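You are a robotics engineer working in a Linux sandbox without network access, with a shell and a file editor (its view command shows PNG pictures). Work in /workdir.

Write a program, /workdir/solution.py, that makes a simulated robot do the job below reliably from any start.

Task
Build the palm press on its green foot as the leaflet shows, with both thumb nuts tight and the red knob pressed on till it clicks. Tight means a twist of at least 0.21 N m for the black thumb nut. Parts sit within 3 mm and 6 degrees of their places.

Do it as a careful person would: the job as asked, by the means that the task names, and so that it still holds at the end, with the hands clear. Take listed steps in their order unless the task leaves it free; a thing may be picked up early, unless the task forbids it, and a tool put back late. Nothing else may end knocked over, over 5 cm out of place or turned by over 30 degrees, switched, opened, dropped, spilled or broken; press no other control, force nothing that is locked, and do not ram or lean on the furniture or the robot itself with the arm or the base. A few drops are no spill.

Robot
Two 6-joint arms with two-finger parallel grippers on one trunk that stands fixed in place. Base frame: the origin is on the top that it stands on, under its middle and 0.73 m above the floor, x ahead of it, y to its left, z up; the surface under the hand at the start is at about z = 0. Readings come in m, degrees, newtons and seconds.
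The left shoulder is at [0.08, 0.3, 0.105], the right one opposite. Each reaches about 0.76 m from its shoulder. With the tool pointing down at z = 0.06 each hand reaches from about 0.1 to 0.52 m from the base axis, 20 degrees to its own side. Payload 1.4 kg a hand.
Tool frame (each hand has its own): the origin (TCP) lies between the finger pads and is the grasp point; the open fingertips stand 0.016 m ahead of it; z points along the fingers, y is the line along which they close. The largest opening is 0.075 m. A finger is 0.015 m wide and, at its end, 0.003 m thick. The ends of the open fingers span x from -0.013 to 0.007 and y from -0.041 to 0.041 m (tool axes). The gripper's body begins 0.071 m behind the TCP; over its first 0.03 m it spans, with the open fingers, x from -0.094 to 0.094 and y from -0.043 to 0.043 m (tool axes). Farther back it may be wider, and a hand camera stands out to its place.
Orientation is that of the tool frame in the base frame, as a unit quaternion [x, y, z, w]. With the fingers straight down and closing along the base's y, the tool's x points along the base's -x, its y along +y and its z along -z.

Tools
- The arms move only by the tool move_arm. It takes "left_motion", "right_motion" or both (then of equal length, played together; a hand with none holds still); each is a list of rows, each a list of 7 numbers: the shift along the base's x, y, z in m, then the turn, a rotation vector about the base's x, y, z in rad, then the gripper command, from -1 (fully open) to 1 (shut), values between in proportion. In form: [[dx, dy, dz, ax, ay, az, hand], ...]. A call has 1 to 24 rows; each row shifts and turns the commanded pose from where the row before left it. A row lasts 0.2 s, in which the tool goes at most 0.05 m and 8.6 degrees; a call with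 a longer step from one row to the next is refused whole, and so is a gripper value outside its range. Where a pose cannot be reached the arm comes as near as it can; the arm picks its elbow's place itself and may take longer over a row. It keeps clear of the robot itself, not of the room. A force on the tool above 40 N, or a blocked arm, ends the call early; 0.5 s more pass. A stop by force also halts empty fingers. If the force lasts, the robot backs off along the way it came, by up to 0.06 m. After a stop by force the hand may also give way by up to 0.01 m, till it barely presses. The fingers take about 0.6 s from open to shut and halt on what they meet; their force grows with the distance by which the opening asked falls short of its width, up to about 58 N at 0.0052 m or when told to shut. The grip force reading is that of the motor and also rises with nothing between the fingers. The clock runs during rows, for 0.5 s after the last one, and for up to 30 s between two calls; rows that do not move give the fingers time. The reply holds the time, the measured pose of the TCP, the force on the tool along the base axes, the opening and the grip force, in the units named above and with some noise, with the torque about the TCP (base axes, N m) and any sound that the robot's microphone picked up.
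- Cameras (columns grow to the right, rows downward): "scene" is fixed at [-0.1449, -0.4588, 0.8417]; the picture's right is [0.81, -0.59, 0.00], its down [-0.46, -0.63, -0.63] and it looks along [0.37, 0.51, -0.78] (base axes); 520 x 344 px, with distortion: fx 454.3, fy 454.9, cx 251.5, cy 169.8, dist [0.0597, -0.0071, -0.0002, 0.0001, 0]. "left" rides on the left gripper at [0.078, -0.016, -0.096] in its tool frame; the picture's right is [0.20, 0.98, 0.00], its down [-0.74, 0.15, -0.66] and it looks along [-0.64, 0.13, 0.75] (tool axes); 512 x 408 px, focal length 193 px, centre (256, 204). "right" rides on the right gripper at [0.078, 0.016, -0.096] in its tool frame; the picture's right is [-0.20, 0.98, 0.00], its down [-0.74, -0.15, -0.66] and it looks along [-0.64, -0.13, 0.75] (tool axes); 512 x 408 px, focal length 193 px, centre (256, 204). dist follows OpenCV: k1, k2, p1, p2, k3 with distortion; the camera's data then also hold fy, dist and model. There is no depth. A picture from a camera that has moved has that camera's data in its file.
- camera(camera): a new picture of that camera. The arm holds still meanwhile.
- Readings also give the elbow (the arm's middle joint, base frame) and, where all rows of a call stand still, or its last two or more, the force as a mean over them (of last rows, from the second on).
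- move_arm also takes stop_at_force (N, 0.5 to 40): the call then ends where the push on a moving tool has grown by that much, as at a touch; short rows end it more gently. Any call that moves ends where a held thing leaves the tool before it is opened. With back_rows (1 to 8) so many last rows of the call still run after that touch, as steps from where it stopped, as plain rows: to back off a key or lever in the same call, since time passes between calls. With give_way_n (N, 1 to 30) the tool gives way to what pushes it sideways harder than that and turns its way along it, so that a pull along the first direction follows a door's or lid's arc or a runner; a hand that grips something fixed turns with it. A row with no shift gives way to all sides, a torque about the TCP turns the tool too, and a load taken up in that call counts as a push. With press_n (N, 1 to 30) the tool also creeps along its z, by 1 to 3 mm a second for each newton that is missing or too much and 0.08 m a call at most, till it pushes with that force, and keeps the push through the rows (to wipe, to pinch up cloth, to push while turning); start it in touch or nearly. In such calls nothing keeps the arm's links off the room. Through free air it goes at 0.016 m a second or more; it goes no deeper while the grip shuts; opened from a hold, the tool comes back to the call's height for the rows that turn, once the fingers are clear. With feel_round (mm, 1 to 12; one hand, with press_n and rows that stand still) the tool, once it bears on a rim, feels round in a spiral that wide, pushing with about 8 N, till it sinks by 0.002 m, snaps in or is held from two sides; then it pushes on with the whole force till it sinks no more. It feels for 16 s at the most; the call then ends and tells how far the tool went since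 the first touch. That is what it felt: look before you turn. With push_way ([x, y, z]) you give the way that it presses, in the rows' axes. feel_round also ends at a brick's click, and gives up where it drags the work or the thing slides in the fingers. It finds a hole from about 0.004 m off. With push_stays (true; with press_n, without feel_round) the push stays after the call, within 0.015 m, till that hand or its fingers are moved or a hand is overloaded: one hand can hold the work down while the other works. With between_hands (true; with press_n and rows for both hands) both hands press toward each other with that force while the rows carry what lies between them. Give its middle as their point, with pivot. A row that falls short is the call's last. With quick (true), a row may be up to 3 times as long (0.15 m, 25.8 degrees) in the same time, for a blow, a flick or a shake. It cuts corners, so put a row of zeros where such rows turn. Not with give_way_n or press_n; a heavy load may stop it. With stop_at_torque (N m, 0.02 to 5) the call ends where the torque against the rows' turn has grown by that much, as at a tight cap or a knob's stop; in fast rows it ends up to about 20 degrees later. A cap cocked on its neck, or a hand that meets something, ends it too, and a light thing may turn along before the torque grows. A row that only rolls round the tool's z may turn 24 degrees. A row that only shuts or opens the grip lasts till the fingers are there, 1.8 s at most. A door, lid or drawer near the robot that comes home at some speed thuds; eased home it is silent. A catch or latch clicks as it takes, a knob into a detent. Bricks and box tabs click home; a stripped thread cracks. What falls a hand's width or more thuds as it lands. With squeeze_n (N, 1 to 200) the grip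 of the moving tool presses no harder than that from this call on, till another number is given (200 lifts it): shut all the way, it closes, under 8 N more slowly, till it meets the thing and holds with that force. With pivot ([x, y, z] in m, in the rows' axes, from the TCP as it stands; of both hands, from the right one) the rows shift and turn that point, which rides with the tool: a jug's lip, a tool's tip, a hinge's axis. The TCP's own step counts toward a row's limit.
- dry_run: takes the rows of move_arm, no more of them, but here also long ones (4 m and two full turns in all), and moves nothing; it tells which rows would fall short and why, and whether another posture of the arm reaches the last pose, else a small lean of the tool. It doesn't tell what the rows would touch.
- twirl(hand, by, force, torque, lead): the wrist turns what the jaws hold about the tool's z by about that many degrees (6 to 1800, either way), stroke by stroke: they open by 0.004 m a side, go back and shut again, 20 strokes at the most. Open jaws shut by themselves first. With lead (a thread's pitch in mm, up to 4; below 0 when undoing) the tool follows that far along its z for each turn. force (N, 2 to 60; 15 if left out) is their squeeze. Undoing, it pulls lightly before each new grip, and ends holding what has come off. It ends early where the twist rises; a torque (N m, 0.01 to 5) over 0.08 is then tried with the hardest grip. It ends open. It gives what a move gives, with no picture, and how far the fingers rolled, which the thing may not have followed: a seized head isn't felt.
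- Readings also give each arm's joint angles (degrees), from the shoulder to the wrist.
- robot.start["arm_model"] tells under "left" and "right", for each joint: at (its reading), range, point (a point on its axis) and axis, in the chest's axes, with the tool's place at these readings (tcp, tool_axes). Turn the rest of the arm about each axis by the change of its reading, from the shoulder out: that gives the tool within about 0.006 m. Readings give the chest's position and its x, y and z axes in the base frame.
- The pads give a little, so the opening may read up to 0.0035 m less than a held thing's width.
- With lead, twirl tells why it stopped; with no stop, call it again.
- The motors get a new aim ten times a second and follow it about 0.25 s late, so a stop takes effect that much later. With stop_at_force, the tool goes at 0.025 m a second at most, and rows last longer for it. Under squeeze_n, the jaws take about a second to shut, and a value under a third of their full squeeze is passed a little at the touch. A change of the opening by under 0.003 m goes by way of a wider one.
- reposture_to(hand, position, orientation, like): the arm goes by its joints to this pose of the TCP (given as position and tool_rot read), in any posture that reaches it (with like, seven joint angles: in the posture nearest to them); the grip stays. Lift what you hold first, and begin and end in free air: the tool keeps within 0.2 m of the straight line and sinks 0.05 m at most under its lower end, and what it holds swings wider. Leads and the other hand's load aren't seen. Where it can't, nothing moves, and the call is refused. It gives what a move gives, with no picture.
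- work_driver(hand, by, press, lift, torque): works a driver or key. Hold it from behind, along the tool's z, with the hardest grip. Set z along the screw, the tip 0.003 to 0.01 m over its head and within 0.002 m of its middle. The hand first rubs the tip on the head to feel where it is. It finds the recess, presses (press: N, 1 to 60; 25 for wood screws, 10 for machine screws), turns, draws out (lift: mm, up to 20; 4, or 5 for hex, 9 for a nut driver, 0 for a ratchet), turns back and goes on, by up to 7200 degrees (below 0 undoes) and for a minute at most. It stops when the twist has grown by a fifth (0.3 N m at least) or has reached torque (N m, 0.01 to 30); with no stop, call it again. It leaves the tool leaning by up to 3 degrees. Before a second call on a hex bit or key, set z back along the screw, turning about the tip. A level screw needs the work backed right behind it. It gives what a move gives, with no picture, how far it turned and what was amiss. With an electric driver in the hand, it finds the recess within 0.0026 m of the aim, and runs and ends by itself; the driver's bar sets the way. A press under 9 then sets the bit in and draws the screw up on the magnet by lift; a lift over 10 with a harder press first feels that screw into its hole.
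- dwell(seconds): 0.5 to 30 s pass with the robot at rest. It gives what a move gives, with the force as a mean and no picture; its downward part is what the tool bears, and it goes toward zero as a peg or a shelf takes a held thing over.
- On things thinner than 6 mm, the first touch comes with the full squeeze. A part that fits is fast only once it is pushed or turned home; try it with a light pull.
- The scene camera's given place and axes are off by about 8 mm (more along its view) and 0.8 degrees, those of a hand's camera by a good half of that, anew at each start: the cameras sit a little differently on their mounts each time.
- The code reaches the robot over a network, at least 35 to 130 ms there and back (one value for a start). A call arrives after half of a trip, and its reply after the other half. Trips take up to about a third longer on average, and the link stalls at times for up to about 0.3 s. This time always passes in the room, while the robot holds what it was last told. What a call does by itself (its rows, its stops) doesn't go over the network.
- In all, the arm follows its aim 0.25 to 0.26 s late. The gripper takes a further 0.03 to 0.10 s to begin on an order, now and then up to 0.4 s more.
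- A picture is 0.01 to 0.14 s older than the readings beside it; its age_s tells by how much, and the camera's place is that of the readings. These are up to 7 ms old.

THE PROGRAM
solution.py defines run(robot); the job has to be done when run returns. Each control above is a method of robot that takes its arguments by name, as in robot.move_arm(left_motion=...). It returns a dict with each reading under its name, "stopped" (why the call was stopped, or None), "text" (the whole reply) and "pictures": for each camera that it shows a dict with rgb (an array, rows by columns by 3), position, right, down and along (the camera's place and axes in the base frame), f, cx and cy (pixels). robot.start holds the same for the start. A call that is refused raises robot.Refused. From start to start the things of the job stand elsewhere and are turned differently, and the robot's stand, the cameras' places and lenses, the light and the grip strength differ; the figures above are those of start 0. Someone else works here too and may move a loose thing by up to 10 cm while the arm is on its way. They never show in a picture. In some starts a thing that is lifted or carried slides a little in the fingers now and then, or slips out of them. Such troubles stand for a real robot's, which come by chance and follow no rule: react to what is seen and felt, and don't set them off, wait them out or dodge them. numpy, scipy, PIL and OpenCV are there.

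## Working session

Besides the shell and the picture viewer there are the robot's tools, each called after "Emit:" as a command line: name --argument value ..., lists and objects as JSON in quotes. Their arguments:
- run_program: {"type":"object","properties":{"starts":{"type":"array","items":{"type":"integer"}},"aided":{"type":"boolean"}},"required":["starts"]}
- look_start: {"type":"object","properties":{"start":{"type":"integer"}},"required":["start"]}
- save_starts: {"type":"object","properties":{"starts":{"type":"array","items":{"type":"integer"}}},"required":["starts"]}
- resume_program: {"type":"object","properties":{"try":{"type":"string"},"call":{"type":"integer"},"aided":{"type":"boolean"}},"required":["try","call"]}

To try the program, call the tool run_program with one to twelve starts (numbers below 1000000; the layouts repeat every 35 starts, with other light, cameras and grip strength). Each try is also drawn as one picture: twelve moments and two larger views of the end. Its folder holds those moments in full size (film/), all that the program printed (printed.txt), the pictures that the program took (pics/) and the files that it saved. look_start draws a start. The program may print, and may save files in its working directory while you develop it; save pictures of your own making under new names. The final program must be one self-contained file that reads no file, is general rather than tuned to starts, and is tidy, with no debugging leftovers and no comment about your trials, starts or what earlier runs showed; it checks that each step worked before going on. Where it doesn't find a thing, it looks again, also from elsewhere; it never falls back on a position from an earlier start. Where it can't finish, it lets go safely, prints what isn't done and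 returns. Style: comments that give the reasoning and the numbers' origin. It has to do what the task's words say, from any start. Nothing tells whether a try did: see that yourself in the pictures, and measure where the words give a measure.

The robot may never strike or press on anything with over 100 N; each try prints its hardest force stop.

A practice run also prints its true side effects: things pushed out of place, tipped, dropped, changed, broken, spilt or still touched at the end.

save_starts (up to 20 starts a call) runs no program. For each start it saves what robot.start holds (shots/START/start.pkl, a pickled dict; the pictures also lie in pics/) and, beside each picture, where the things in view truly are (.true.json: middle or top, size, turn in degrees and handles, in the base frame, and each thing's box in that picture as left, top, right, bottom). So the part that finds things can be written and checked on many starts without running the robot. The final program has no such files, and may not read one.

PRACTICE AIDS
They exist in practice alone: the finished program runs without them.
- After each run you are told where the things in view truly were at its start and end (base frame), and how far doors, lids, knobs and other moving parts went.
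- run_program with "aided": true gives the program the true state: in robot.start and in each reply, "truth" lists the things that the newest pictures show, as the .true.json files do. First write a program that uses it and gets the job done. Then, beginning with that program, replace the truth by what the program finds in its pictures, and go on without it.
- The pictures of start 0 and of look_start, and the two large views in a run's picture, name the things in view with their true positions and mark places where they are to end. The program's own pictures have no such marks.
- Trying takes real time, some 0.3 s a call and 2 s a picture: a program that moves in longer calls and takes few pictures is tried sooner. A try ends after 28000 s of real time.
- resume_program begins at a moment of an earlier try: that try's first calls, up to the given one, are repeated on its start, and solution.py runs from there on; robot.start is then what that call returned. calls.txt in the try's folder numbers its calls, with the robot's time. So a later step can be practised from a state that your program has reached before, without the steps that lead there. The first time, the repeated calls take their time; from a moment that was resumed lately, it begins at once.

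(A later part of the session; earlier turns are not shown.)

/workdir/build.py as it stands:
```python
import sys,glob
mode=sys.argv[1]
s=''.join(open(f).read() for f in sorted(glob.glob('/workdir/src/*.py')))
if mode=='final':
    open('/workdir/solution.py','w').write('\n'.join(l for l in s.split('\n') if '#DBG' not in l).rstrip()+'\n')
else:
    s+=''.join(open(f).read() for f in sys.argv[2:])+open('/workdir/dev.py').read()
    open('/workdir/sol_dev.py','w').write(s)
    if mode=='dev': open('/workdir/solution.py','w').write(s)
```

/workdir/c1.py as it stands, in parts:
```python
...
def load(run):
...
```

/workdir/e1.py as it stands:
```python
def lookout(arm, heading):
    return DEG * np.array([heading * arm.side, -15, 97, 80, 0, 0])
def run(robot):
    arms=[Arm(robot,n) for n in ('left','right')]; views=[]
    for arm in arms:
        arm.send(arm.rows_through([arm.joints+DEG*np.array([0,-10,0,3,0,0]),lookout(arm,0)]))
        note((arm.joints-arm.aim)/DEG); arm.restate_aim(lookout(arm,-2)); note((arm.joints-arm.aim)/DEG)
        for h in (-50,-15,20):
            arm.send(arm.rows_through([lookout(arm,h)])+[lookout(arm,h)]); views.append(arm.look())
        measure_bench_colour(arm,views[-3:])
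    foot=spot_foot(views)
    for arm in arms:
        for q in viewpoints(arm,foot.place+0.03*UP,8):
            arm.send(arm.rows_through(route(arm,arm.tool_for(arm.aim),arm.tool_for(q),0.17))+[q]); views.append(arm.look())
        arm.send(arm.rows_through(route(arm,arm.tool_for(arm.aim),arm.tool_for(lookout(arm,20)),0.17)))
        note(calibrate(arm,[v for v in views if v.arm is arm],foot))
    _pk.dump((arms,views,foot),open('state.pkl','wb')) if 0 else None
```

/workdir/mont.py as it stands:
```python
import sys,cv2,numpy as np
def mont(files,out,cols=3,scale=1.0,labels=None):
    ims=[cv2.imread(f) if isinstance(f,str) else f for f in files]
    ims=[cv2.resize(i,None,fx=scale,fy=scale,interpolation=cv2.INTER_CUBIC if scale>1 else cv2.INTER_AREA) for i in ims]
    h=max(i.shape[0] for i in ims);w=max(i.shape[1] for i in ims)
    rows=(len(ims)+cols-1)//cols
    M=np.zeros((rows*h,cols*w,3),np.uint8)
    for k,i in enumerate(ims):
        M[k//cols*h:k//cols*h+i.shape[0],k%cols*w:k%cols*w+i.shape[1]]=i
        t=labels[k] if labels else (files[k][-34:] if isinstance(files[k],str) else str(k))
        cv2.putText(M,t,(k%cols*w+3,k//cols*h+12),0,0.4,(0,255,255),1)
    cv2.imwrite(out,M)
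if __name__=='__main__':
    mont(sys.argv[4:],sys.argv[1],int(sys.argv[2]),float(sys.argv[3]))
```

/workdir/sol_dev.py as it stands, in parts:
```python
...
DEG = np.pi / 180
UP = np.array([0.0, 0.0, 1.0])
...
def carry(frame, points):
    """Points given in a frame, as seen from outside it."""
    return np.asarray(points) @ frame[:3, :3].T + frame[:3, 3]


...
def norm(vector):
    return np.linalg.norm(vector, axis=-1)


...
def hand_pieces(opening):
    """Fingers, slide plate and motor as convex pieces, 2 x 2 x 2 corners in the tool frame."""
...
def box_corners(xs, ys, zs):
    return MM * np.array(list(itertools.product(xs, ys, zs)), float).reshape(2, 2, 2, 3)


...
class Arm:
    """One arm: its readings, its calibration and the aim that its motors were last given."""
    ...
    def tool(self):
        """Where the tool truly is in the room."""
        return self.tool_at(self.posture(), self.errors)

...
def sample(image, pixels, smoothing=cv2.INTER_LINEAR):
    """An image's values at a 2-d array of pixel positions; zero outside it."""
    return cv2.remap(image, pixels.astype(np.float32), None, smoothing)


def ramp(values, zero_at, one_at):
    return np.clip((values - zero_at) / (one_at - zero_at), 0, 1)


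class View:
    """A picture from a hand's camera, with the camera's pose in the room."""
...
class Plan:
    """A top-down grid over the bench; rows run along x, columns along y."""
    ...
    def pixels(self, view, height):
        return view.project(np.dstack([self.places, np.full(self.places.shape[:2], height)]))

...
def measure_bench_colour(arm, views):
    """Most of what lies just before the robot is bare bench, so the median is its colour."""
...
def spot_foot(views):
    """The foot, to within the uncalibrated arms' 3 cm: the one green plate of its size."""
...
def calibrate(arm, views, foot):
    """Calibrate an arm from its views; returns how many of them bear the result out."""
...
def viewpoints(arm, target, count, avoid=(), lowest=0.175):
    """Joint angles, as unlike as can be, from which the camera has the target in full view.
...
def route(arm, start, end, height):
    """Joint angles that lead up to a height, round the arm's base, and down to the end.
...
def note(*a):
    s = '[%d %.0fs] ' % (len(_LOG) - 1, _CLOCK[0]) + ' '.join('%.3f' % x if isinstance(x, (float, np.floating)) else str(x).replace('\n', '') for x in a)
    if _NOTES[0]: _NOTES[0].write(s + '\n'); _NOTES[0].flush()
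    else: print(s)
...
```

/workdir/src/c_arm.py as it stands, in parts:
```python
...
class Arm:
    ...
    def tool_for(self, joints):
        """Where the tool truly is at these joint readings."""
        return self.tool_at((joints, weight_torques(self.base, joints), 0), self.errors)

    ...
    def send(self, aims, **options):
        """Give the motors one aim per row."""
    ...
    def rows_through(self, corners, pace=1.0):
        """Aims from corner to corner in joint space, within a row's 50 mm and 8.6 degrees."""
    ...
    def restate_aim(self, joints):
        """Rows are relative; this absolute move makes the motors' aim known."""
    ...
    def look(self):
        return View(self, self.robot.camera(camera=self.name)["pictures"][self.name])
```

View /workdir/start0/pics/000_scene.png

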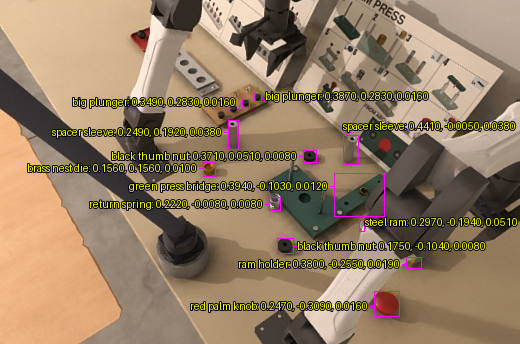

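```bash
cd /workdir && ls runs && du -sh runs && df -h . && cat runs/008_start6/notes.txt && cat shots/0/pics/*scene*.true.json | head -80; ls shots/0 shots/0/pics; cat lay2.py
```

```text
002_start1
004_start1
005_start0
005_start1
005_start6
006_start0
006_start6
007_start6
008_start6
263M	runs
Filesystem      Size  Used Avail Use% Mounted on
/dev/vda        252G  2.1G   80G   3% /
[1 2s] [-0.293  0.288 -1.316  0.098 -0.395  0.699]
[2 2s] [ 0.422  0.309 -0.593  0.097 -0.383  0.496]
[9 10s] [ 0.612 -0.096 -1.065  1.627  0.309 -0.902]
[10 11s] [-0.431 -0.104 -0.519  0.487  0.376 -0.694]
[16 16s] foot 0.858 [[ 0.    -1.     0.     0.264] [ 1.     0.     0.     0.026]]
[35 51s] fingers left 0.909 [ 0.088  2.464  3.126 -0.099  0.185  0.348]
[35 51s] errors left [  1.   8. 159.  24. 211.  66.  31.] [(302, 533), (133, 351), (260, 468), (129, 388), (225, 515), (278, 479)] prior 12.894
[35 51s] errors left [ 0.  3.  2. 62.  2.  4.  2.  7.  2.  2.  2.] [(311, 533), (224, 354), (291, 504), (234, 396), (200, 389), (190, 337), (251, 442), (297, 500), (281, 435), (280, 473)] prior 6.361
[35 51s] errors left [ 1.  2.  1. 60.  3.  3.  2.  1.  2.  2.  1.] [(309, 533), (224, 354), (289, 502), (239, 397), (203, 387), (191, 338), (249, 441), (295, 497), (282, 432), (282, 474)] prior 6.436
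[35 51s] 9
[54 86s] fingers right 0.890 [ 2.356  4.326 12.22  -0.399  0.011 -0.314]
[54 86s] errors right [ 47.  17.  37.   6. 521.  10. 104. 230.] [(330, 481), (251, 438), (259, 495), (173, 525), (279, 447), (142, 455), (131, 379)] prior 31.347
[54 86s] errors right [ 1.  2.  1.  1.  4.  7. 10.  3. 23.  3.  2.] [(298, 452), (262, 401), (332, 481), (271, 438), (324, 498), (328, 520), (311, 451), (239, 424), (267, 448), (243, 395)] prior 9.659
[54 86s] errors right [0. 1. 1. 1. 2. 4. 1. 3. 2. 4. 2.] [(295, 446), (261, 395), (334, 482), (269, 437), (323, 500), (333, 524), (311, 451), (239, 425), (270, 435), (251, 391)] prior 9.040
[54 86s] 10
[54 86s] END real 97.180 cpu 5.954
{"time_s": 0.0, "things": [{"name": "brass nest die", "centre": [0.156, 0.156, 0.01], "size": [0.026, 0.026, 0.02], "yaw": -42.0, "tilt": 0, "foot_top_z": [0.0, 0.02], "box": [203, 162, 215, 176]}, {"name": "spacer sleeve", "centre": [0.441, -0.005, 0.038], "size": [0.022, 0.022, 0.075], "yaw": -143.0, "tilt": 0, "foot_top_z": [0.0, 0.075], "box": [343, 135, 358, 164]}, {"name": "spacer sleeve", "centre": [0.249, 0.192, 0.038], "size": [0.022, 0.022, 0.075], "yaw": -174.0, "tilt": 0, "foot_top_z": [0.0, 0.075], "box": [228, 120, 238, 149]}, {"name": "green press bridge", "centre": [0.394, -0.103, 0.012], "size": [0.136, 0.036, 0.024], "yaw": 0.0, "tilt": 0, "foot_top_z": [0.0, 0.024], "box": [334, 173, 384, 216]}, {"name": "return spring", "centre": [0.222, -0.008, 0.008], "size": [0.024, 0.023, 0.015], "yaw": 86.0, "tilt": 0, "foot_top_z": [0.0, 0.015], "box": [269, 197, 280, 210]}, {"name": "steel ram", "centre": [0.297, -0.194, 0.051], "size": [0.028, 0.028, 0.101], "yaw": -107.0, "tilt": 0, "foot_top_z": [0.0, 0.101], "box": [359, 219, 364, 231]}, {"name": "black thumb nut", "centre": [0.371, 0.051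, 0.008], "size": [0.03, 0.03, 0.015], "yaw": -83.0, "tilt": 0, "foot_top_z": [0.0, 0.015], "box": [303, 150, 316, 162]}, {"name": "black thumb nut", "centre": [0.175, -0.104, 0.008], "size": [0.03, 0.03, 0.015], "yaw": 48.0, "tilt": 0, "foot_top_z": [0.0, 0.015], "box": [277, 238, 293, 253]}, {"name": "red palm knob", "centre": [0.247, -0.309, 0.016], "size": [0.042, 0.042, 0.032], "yaw": 94.0, "tilt": 0, "foot_top_z": [0.0, 0.032], "box": [374, 291, 399, 316]}, {"name": "big plunger", "centre": [0.387, 0.283, 0.016], "size": [0.018, 0.018, 0.019], "yaw": -60.0, "tilt": 0, "foot_top_z": [0.006, 0.025], "box": [254, 93, 261, 101]}, {"name": "short steel spring coils", "centre": [0.387, 0.327, 0.016], "moves": "slides", "axis": [0.0, 0.0, -1.0], "now": 0.0, "shut_open": [0.0, 0.007]}, {"name": "big plunger", "centre": [0.349, 0.283, 0.016], "size": [0.018, 0.018, 0.019], "yaw": -130.0, "tilt": 0, "foot_top_z": [0.006, 0.025], "box": [242, 99, 249, 107]}, {"name": "ram holder", "centre": [0.38, -0.255, 0.019], "size": [0.054, 0.06, 0.038], "yaw": -90.0, "tilt": 0, "foot_top_z": [0.0, 0.038], "box": [406, 257, 421, 268]}, {"name": "short steel spring", "centre": [0.387, 0.327, 0.009], "size": [0.01, 0.01, 0.007], "yaw": 90.0, "tilt": 0, "foot_top_z": [0.006, 0.013]}, {"name": "short steel spring coils", "centre": [0.349, 0.327, 0.016], "moves": "slides", "axis": [0.0, 0.0, -1.0], "now": 0.0, "shut_open": [0.0, 0.007]}, {"name": "short steel spring", "centre": [0.349, 0.327, 0.009], "size": [0.01, 0.01, 0.007], "yaw": 90.0, "tilt": 0, "foot_top_z": [0.006, 0.013]}]}shots/0:
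pics
start.pkl

shots/0/pics:
000_left.json
000_left.png
000_left.true.json
000_right.json
000_right.png
000_right.true.json
000_scene.json
000_scene.png
000_scene.true.json
import json,numpy as np,cv2,pickle
from mont import mont
ims=[]
for s in range(35):
    d=pickle.load(open(f'shots/{s}/start.pkl','rb'))['pictures']['scene']
    # top view
    S=400
    ys,xs=np.meshgrid(0.6-np.arange(int(1.2*S))/S,0.6-np.arange(int(0.65*S))/S)
    P=np.stack([xs,ys,0*xs+0.005],-1)-d['position']
    x=P@d['right']/(P@d['along']);y=P@d['down']/(P@d['along'])
    k=d.get('dist',np.zeros(5));r=x*x+y*y;g=1+k[0]*r+k[1]*r*r
    im=cv2.remap(d['rgb'][...,::-1],(x*g*d['f']+d['cx']).astype('f4'),(y*g*d['f']+d['cy']).astype('f4'),1).copy()
    for c in ['scene','left','right']:
        for t in json.load(open(f'shots/{s}/pics/000_{c}.true.json'))['things']:
            n={'brass nest die':'D','spacer sleeve':'S','green press bridge':'B','return spring':'Sp','steel ram':'R','black thumb nut':'N','red palm knob':'K','ram holder':'H'}.get(t['name'])
            if n:
                u=(int((0.6-t['centre'][1])*S),int((0.6-t['centre'][0])*S))
                cv2.circle(im,u,2,(255,255,0),-1);cv2.putText(im,n,(u[0]+4,u[1]),0,0.4,(255,255,0),1)
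    ims.append(im)
mont(ims[:20],'tmp/l1.png',4,1.0,[str(i) for i in range(20)])
mont(ims[20:],'tmp/l2.png',4,1.0,[str(i) for i in range(20,35)])
```

```bash
cd /workdir && ls runs/008_start6/pics | head -8; python3 mont.py tmp/m.png 6 0.6 $(ls runs/008_start6/pics/*.png | tail -22)
```

```text
000_left.json
000_left.png
000_right.json
000_right.png
000_scene.json
000_scene.png
004_left.json
004_left.png
```

View /workdir/tmp/m.png

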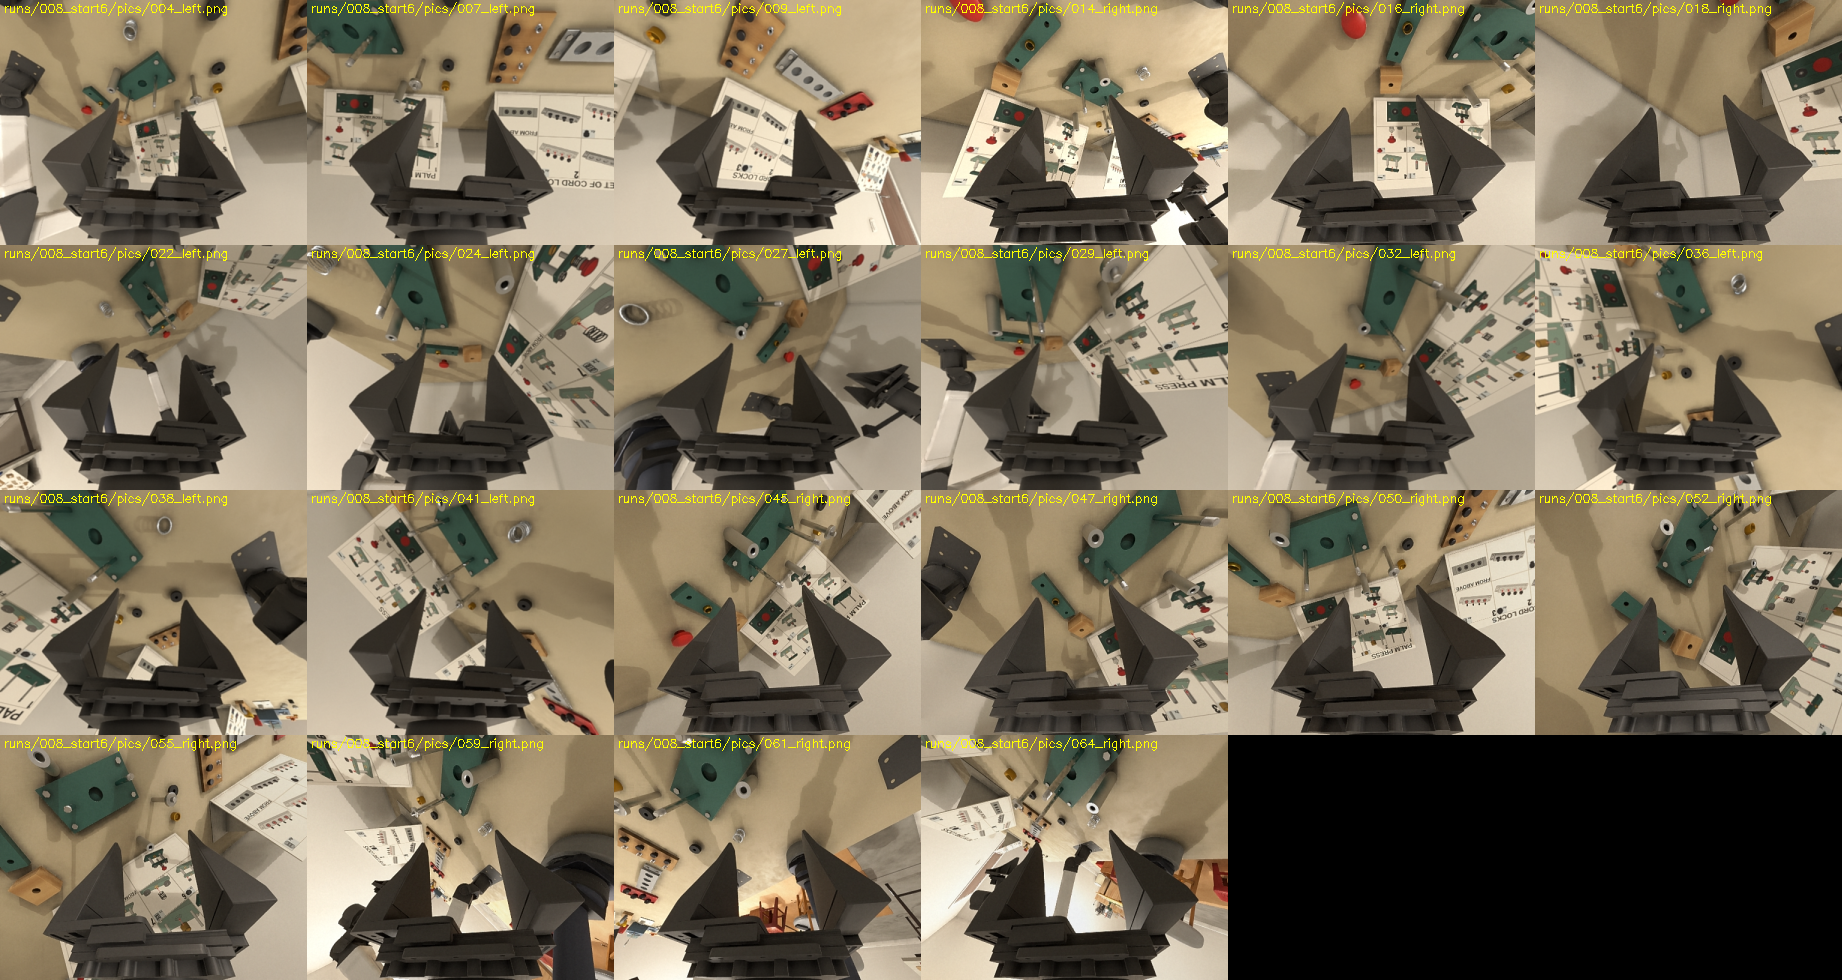

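```bash
cd /workdir && export OMP_NUM_THREADS=1 OPENBLAS_NUM_THREADS=1 && python3 build.py x e1.py && cat > cov.py <<'E'
import pickle,json,sys
from sol_dev import *
from mont import mont
L=pickle.load(open('runs/008_start6/log.pkl','rb'))
class R: start=L[0][2]
N={'brass nest die':'D','spacer sleeve':'S','green press bridge':'B','return spring':'P','steel ram':'R','black thumb nut':'N','red palm knob':'K'}
pts=[]
for s in range(35):
    seen={}
    for c in ['scene','left','right']:
        for t in json.load(open(f'shots/{s}/pics/000_{c}.true.json'))['things']:
            if t['name'] in N: seen[tuple(t['centre'])]=N[t['name']]
    pts+=[(s,k,*c) for c,k in seen.items()]
print(len(pts))
plan=Plan((-0.1,-0.65),(0.6,0.65),0.002)
def cover(views):
    out=[]
    for v in views:
        px=plan.pixels(v,0.02); px2=plan.pixels(v,0.1)
        ok=(sample(v.clear,px)>0)&(sample(v.clear,px2)>0)
        P=np.dstack([plan.places,0*plan.places[...,0]+0.02])-v.eye
        d=norm(P); el=-P[...,2]/d
        out.append(ok*(d<0.48)*(el>0.6))
    return np.sum(out,0)
def fake(arm,q):
    arm.joints=q;arm.aim=q;arm.opening=0.075
    return View(arm,L[0][2]['pictures'][arm.name])
ims=[]
for sets in [[(h,-15,97,80,0,0) for h in (-50,-15,20)],
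             [(-45,-15,100,85,0,-60),(-50,-15,97,80,0,0),(-15,-15,97,80,0,0),(20,-15,97,80,0,0),(-20,-40,135,85,0,0),(-20,-35,125,85,0,-60),(20,-35,125,85,0,30)],
             ]:
    views=[]
    for n in ('left','right'):
        a=Arm(R,n)
        for q in sets:
            q=DEG*np.array(q,float)*[a.side,1,1,1,a.side,a.side]
            views.append(fake(a,q))
            if n=='left': print(q/DEG,a.tool[:3,3],views[-1].eye,np.degrees(np.arccos(-a.tool[2,2])))
    c=cover(views)
    im=cv2.applyColorMap(np.clip(c*50,0,255).astype('u1'),cv2.COLORMAP_VIRIDIS)[::-1,::-1].copy()
    for s,k,x,y,z in pts: cv2.putText(im,k,(int((0.65-y)/0.002)-3,int((0.6-x)/0.002)+3),0,0.3,(255,255,255),1)
    ims.append(im)
mont(ims,'tmp/m.png',2,1.4)
E
python3 cov.py
```

```text
300
[-50. -15.  97.  80.   0.   0.] [0.197 0.134 0.212] [0.118 0.203 0.279] 18.228991570657094
[-15. -15.  97.  80.   0.   0.] [0.268 0.244 0.214] [0.162 0.255 0.28 ] 18.596799163183498
[ 20. -15.  97.  80.   0.   0.] [0.262 0.374 0.214] [0.169 0.324 0.28 ] 18.567201902974872
[-45. -15. 100.  85.   0. -60.] [0.233 0.179 0.203] [0.226 0.269 0.289] 10.378468424846435
[-50. -15.  97.  80.   0.   0.] [0.197 0.134 0.212] [0.118 0.203 0.279] 18.228991570657094
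[-15. -15.  97.  80.   0.   0.] [0.268 0.244 0.214] [0.162 0.255 0.28 ] 18.596799163183498
[ 20. -15.  97.  80.   0.   0.] [0.262 0.374 0.214] [0.169 0.324 0.28 ] 18.567201902974872
[-20. -40. 135.  85.   0.   0.] [0.111 0.281 0.105] [0.031 0.293 0.201] 0.9577811184281038
[-20. -35. 125.  85.   0. -60.] [0.177 0.298 0.141] [0.139 0.375 0.232] 5.798432678998736
[ 20. -35. 125.  85.   0.  30.] [0.157 0.312 0.139] [0.109 0.239 0.23 ] 5.806474046502422
```

View /workdir/tmp/m.png

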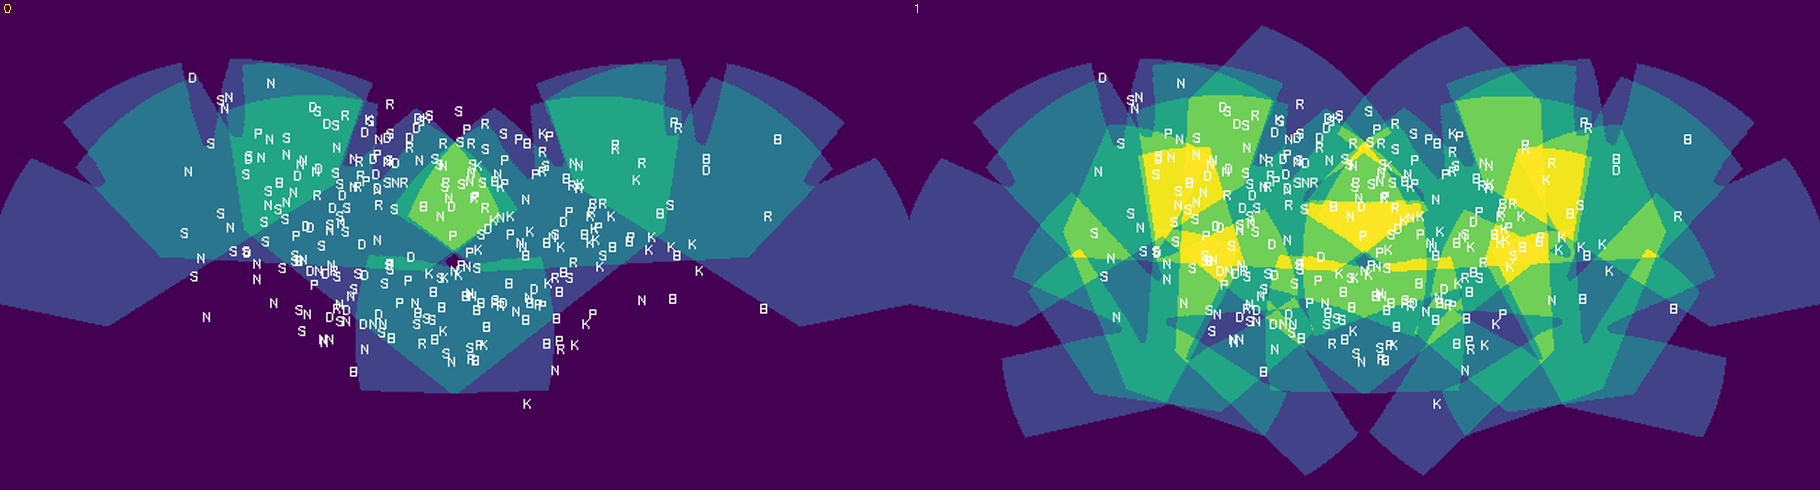

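```bash
cd /workdir && export OMP_NUM_THREADS=1 OPENBLAS_NUM_THREADS=1 && cat > cov2.py <<'E'
exec(open('cov.py').read().split('ims=[]')[0])
big=plan
plan=Plan((0.0,-0.52),(0.53,0.521),0.02)
X,Y=plan.places[...,0],plan.places[...,1]
w=(np.hypot(X,Y)>0.08)&(np.hypot(X-0.06,abs(Y)-0.3)>0.09)&~((X>0.46)&(abs(Y)<0.25))&~((X<0.1)&(abs(Y)>0.3))
def qual(v):
    px=plan.pixels(v,0.0); px2=plan.pixels(v,0.1)
    ok=(sample(v.clear,px)>0)&(sample(v.clear,px2)>0)
    P=np.dstack([plan.places,0*plan.places[...,0]+0.02])-v.eye
    d=norm(P); el=-P[...,2]/d
    return ok*ramp(d,0.5,0.3)*ramp(el,0.5,0.8)
a=Arm(R,'left'); C=[]
for h in range(-100,71,10):
  for (q2,q3) in [(-25,105),(-15,97),(0,82),(10,68)]:
    for sw in (-20,0,20):
      for r in (-110,-75,-40,0,40,75,110):
        q=DEG*np.array([h,q2,q3,84,sw,r],float)
        t=a.tool_for(q)
        P=carry(t,np.vstack([np.vstack(hand_pieces(0.075)).reshape(-1,3),box_corners((75,100),(-38,38),(-125,-92)).reshape(-1,3)]))
        if P[:,2].min()<0.15 or P[:,0].max()>0.43 or norm(P[:,:2]).min()<0.09 or P[:,0].min()<-0.03: continue
        g=qual(fake(a,q)); C.append((q,g+g[:,::-1]))
print(len(C))
G=np.array([c[1] for c in C]); 
def val(T): return ((1-np.exp(-T/1.0))*w).sum((-1,-2))
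for n in (6,7,8):
  ch=[]
  for i in range(n): ch.append(val(G+G[ch].sum(0)).argmax())
  for it in range(4):
    for i in range(n):
        o=ch[:i]+ch[i+1:]; ch[i]=val(G+G[o].sum(0)).argmax()
  T=G[ch].sum(0); print(n,np.percentile(T[w],[0,2,5,10,50]))
  for i in sorted(ch): print(C[i][0]/DEG,a.tool_for(C[i][0])[:3,3])
  im=cv2.resize(cv2.applyColorMap(np.clip(T*50,0,255).astype('u1'),cv2.COLORMAP_VIRIDIS)[::-1,::-1],None,fx=10,fy=10,interpolation=0)
  for s,k,x,y,z in pts: cv2.putText(im,k,(int((0.53-y)/0.002)-3,int((0.53-x)/0.002)+3),0,0.3,(255,255,255),1)
  ims=globals().get('ims',[])+[im]
mont(ims,'tmp/m.png',3,1.1)
E
python3 cov2.py
```

```text
300
1021
6 [0.358 0.76  0.888 1.026 2.156]
[-20. -25. 105.  84. -20. 110.] [0.224 0.138 0.244]
[-10. -25. 105.  84. -20. 110.] [0.25  0.169 0.244]
[   0.  -25.  105.   84.   20. -110.] [0.27  0.395 0.245]
[ 20. -25. 105.  84. -20. 110.] [0.289 0.283 0.245]
[  20.  -15.   97.   84.    0. -110.] [0.286 0.427 0.226]
[ 30. -25. 105.  84. -20. 110.] [0.289 0.324 0.245]
7 [0.483 0.96  1.092 1.303 2.425]
[-50. -15.  97.  84.   0. 110.] [0.192 0.076 0.225]
[-10. -25. 105.  84. -20. 110.] [0.25  0.169 0.244]
[-10.   0.  82.  84. -20.  75.] [0.331 0.154 0.253]
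[   0.  -25.  105.   84.   20. -110.] [0.27  0.395 0.245]
[ 20. -25. 105.  84. -20. 110.] [0.289 0.283 0.245]
[  20.  -15.   97.   84.    0. -110.] [0.286 0.427 0.226]
[ 40. -25. 105.  84. -20. 110.] [0.281 0.363 0.245]
8 [0.482 1.158 1.429 1.753 2.628]
[-50. -25. 105.  84. -20.  40.] [0.101 0.119 0.224]
[-30.   0.  82.  84.   0.  75.] [0.297 0.113 0.229]
[-10. -25. 105.  84. -20. 110.] [0.25  0.169 0.244]
[   0.  -25.  105.   84.   20. -110.] [0.27  0.395 0.245]
[   0.  -15.   97.   84.   20. -110.] [0.309 0.395 0.25 ]
[ 20. -25. 105.  84. -20. 110.] [0.289 0.283 0.245]
[ 20. -15.  97.  84. -20. 110.] [0.327 0.297 0.251]
[  20.  -15.   97.   84.    0. -110.] [0.286 0.427 0.226]
```

View /workdir/tmp/m.png

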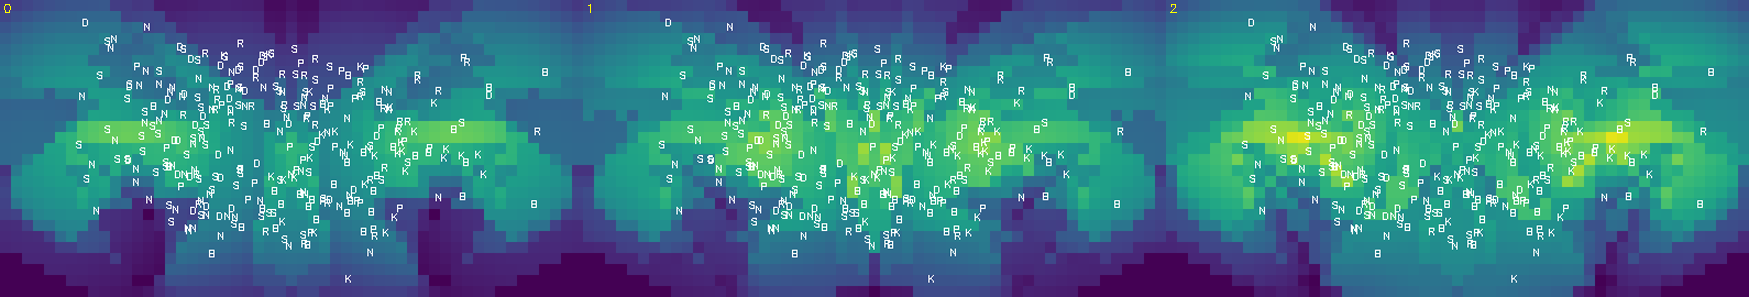

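```bash
cd /workdir && cat > e1.py <<'E'


LOOKOUTS = DEG * np.array([(20, -15, 97, 84, 0, -110), (0, -25, 105, 84, 20, -110), (-40, -15, 97, 84, 0, -60), (-15, -15, 97, 80, 0, 0),
   (-50, -25, 105, 84, -20, 40), (-30, 0, 82, 84, 0, 75), (-10, -25, 105, 84, -20, 110), (20, -15, 97, 84, -20, 110), (40, -25, 105, 84, -20, 110)])
def lookout(arm, heading):
    return DEG * np.array([heading * arm.side, -15, 97, 80, 0, 0])
def run(robot):
    arms=[Arm(robot,n) for n in ('left','right')]; views=[]
    for arm in arms:
        arm.send(arm.rows_through([arm.joints+DEG*np.array([0,-10,0,3,0,0]),lookout(arm,0)]))
        arm.restate_aim(lookout(arm,20))
    for arm in arms:
        for q in LOOKOUTS*[arm.side,1,1,1,arm.side,arm.side]:
            arm.send(arm.rows_through([q])+[q]); views.append(arm.look())
        arm.send(arm.rows_through([lookout(arm,20)]))
        measure_bench_colour(arm,views[-len(LOOKOUTS):])
    foot=spot_foot(views)
    for arm in arms:
        for q in viewpoints(arm,foot.place+0.03*UP,8):
            arm.send(arm.rows_through(route(arm,arm.tool_for(arm.aim),arm.tool_for(q),0.17))+[q]); views.append(arm.look())
        arm.send(arm.rows_through(route(arm,arm.tool_for(arm.aim),arm.tool_for(lookout(arm,20)),0.17)))
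        note(calibrate(arm,[v for v in views if v.arm is arm],foot))
E
python3 build.py dev e1.py
```

```text
(no output)
```

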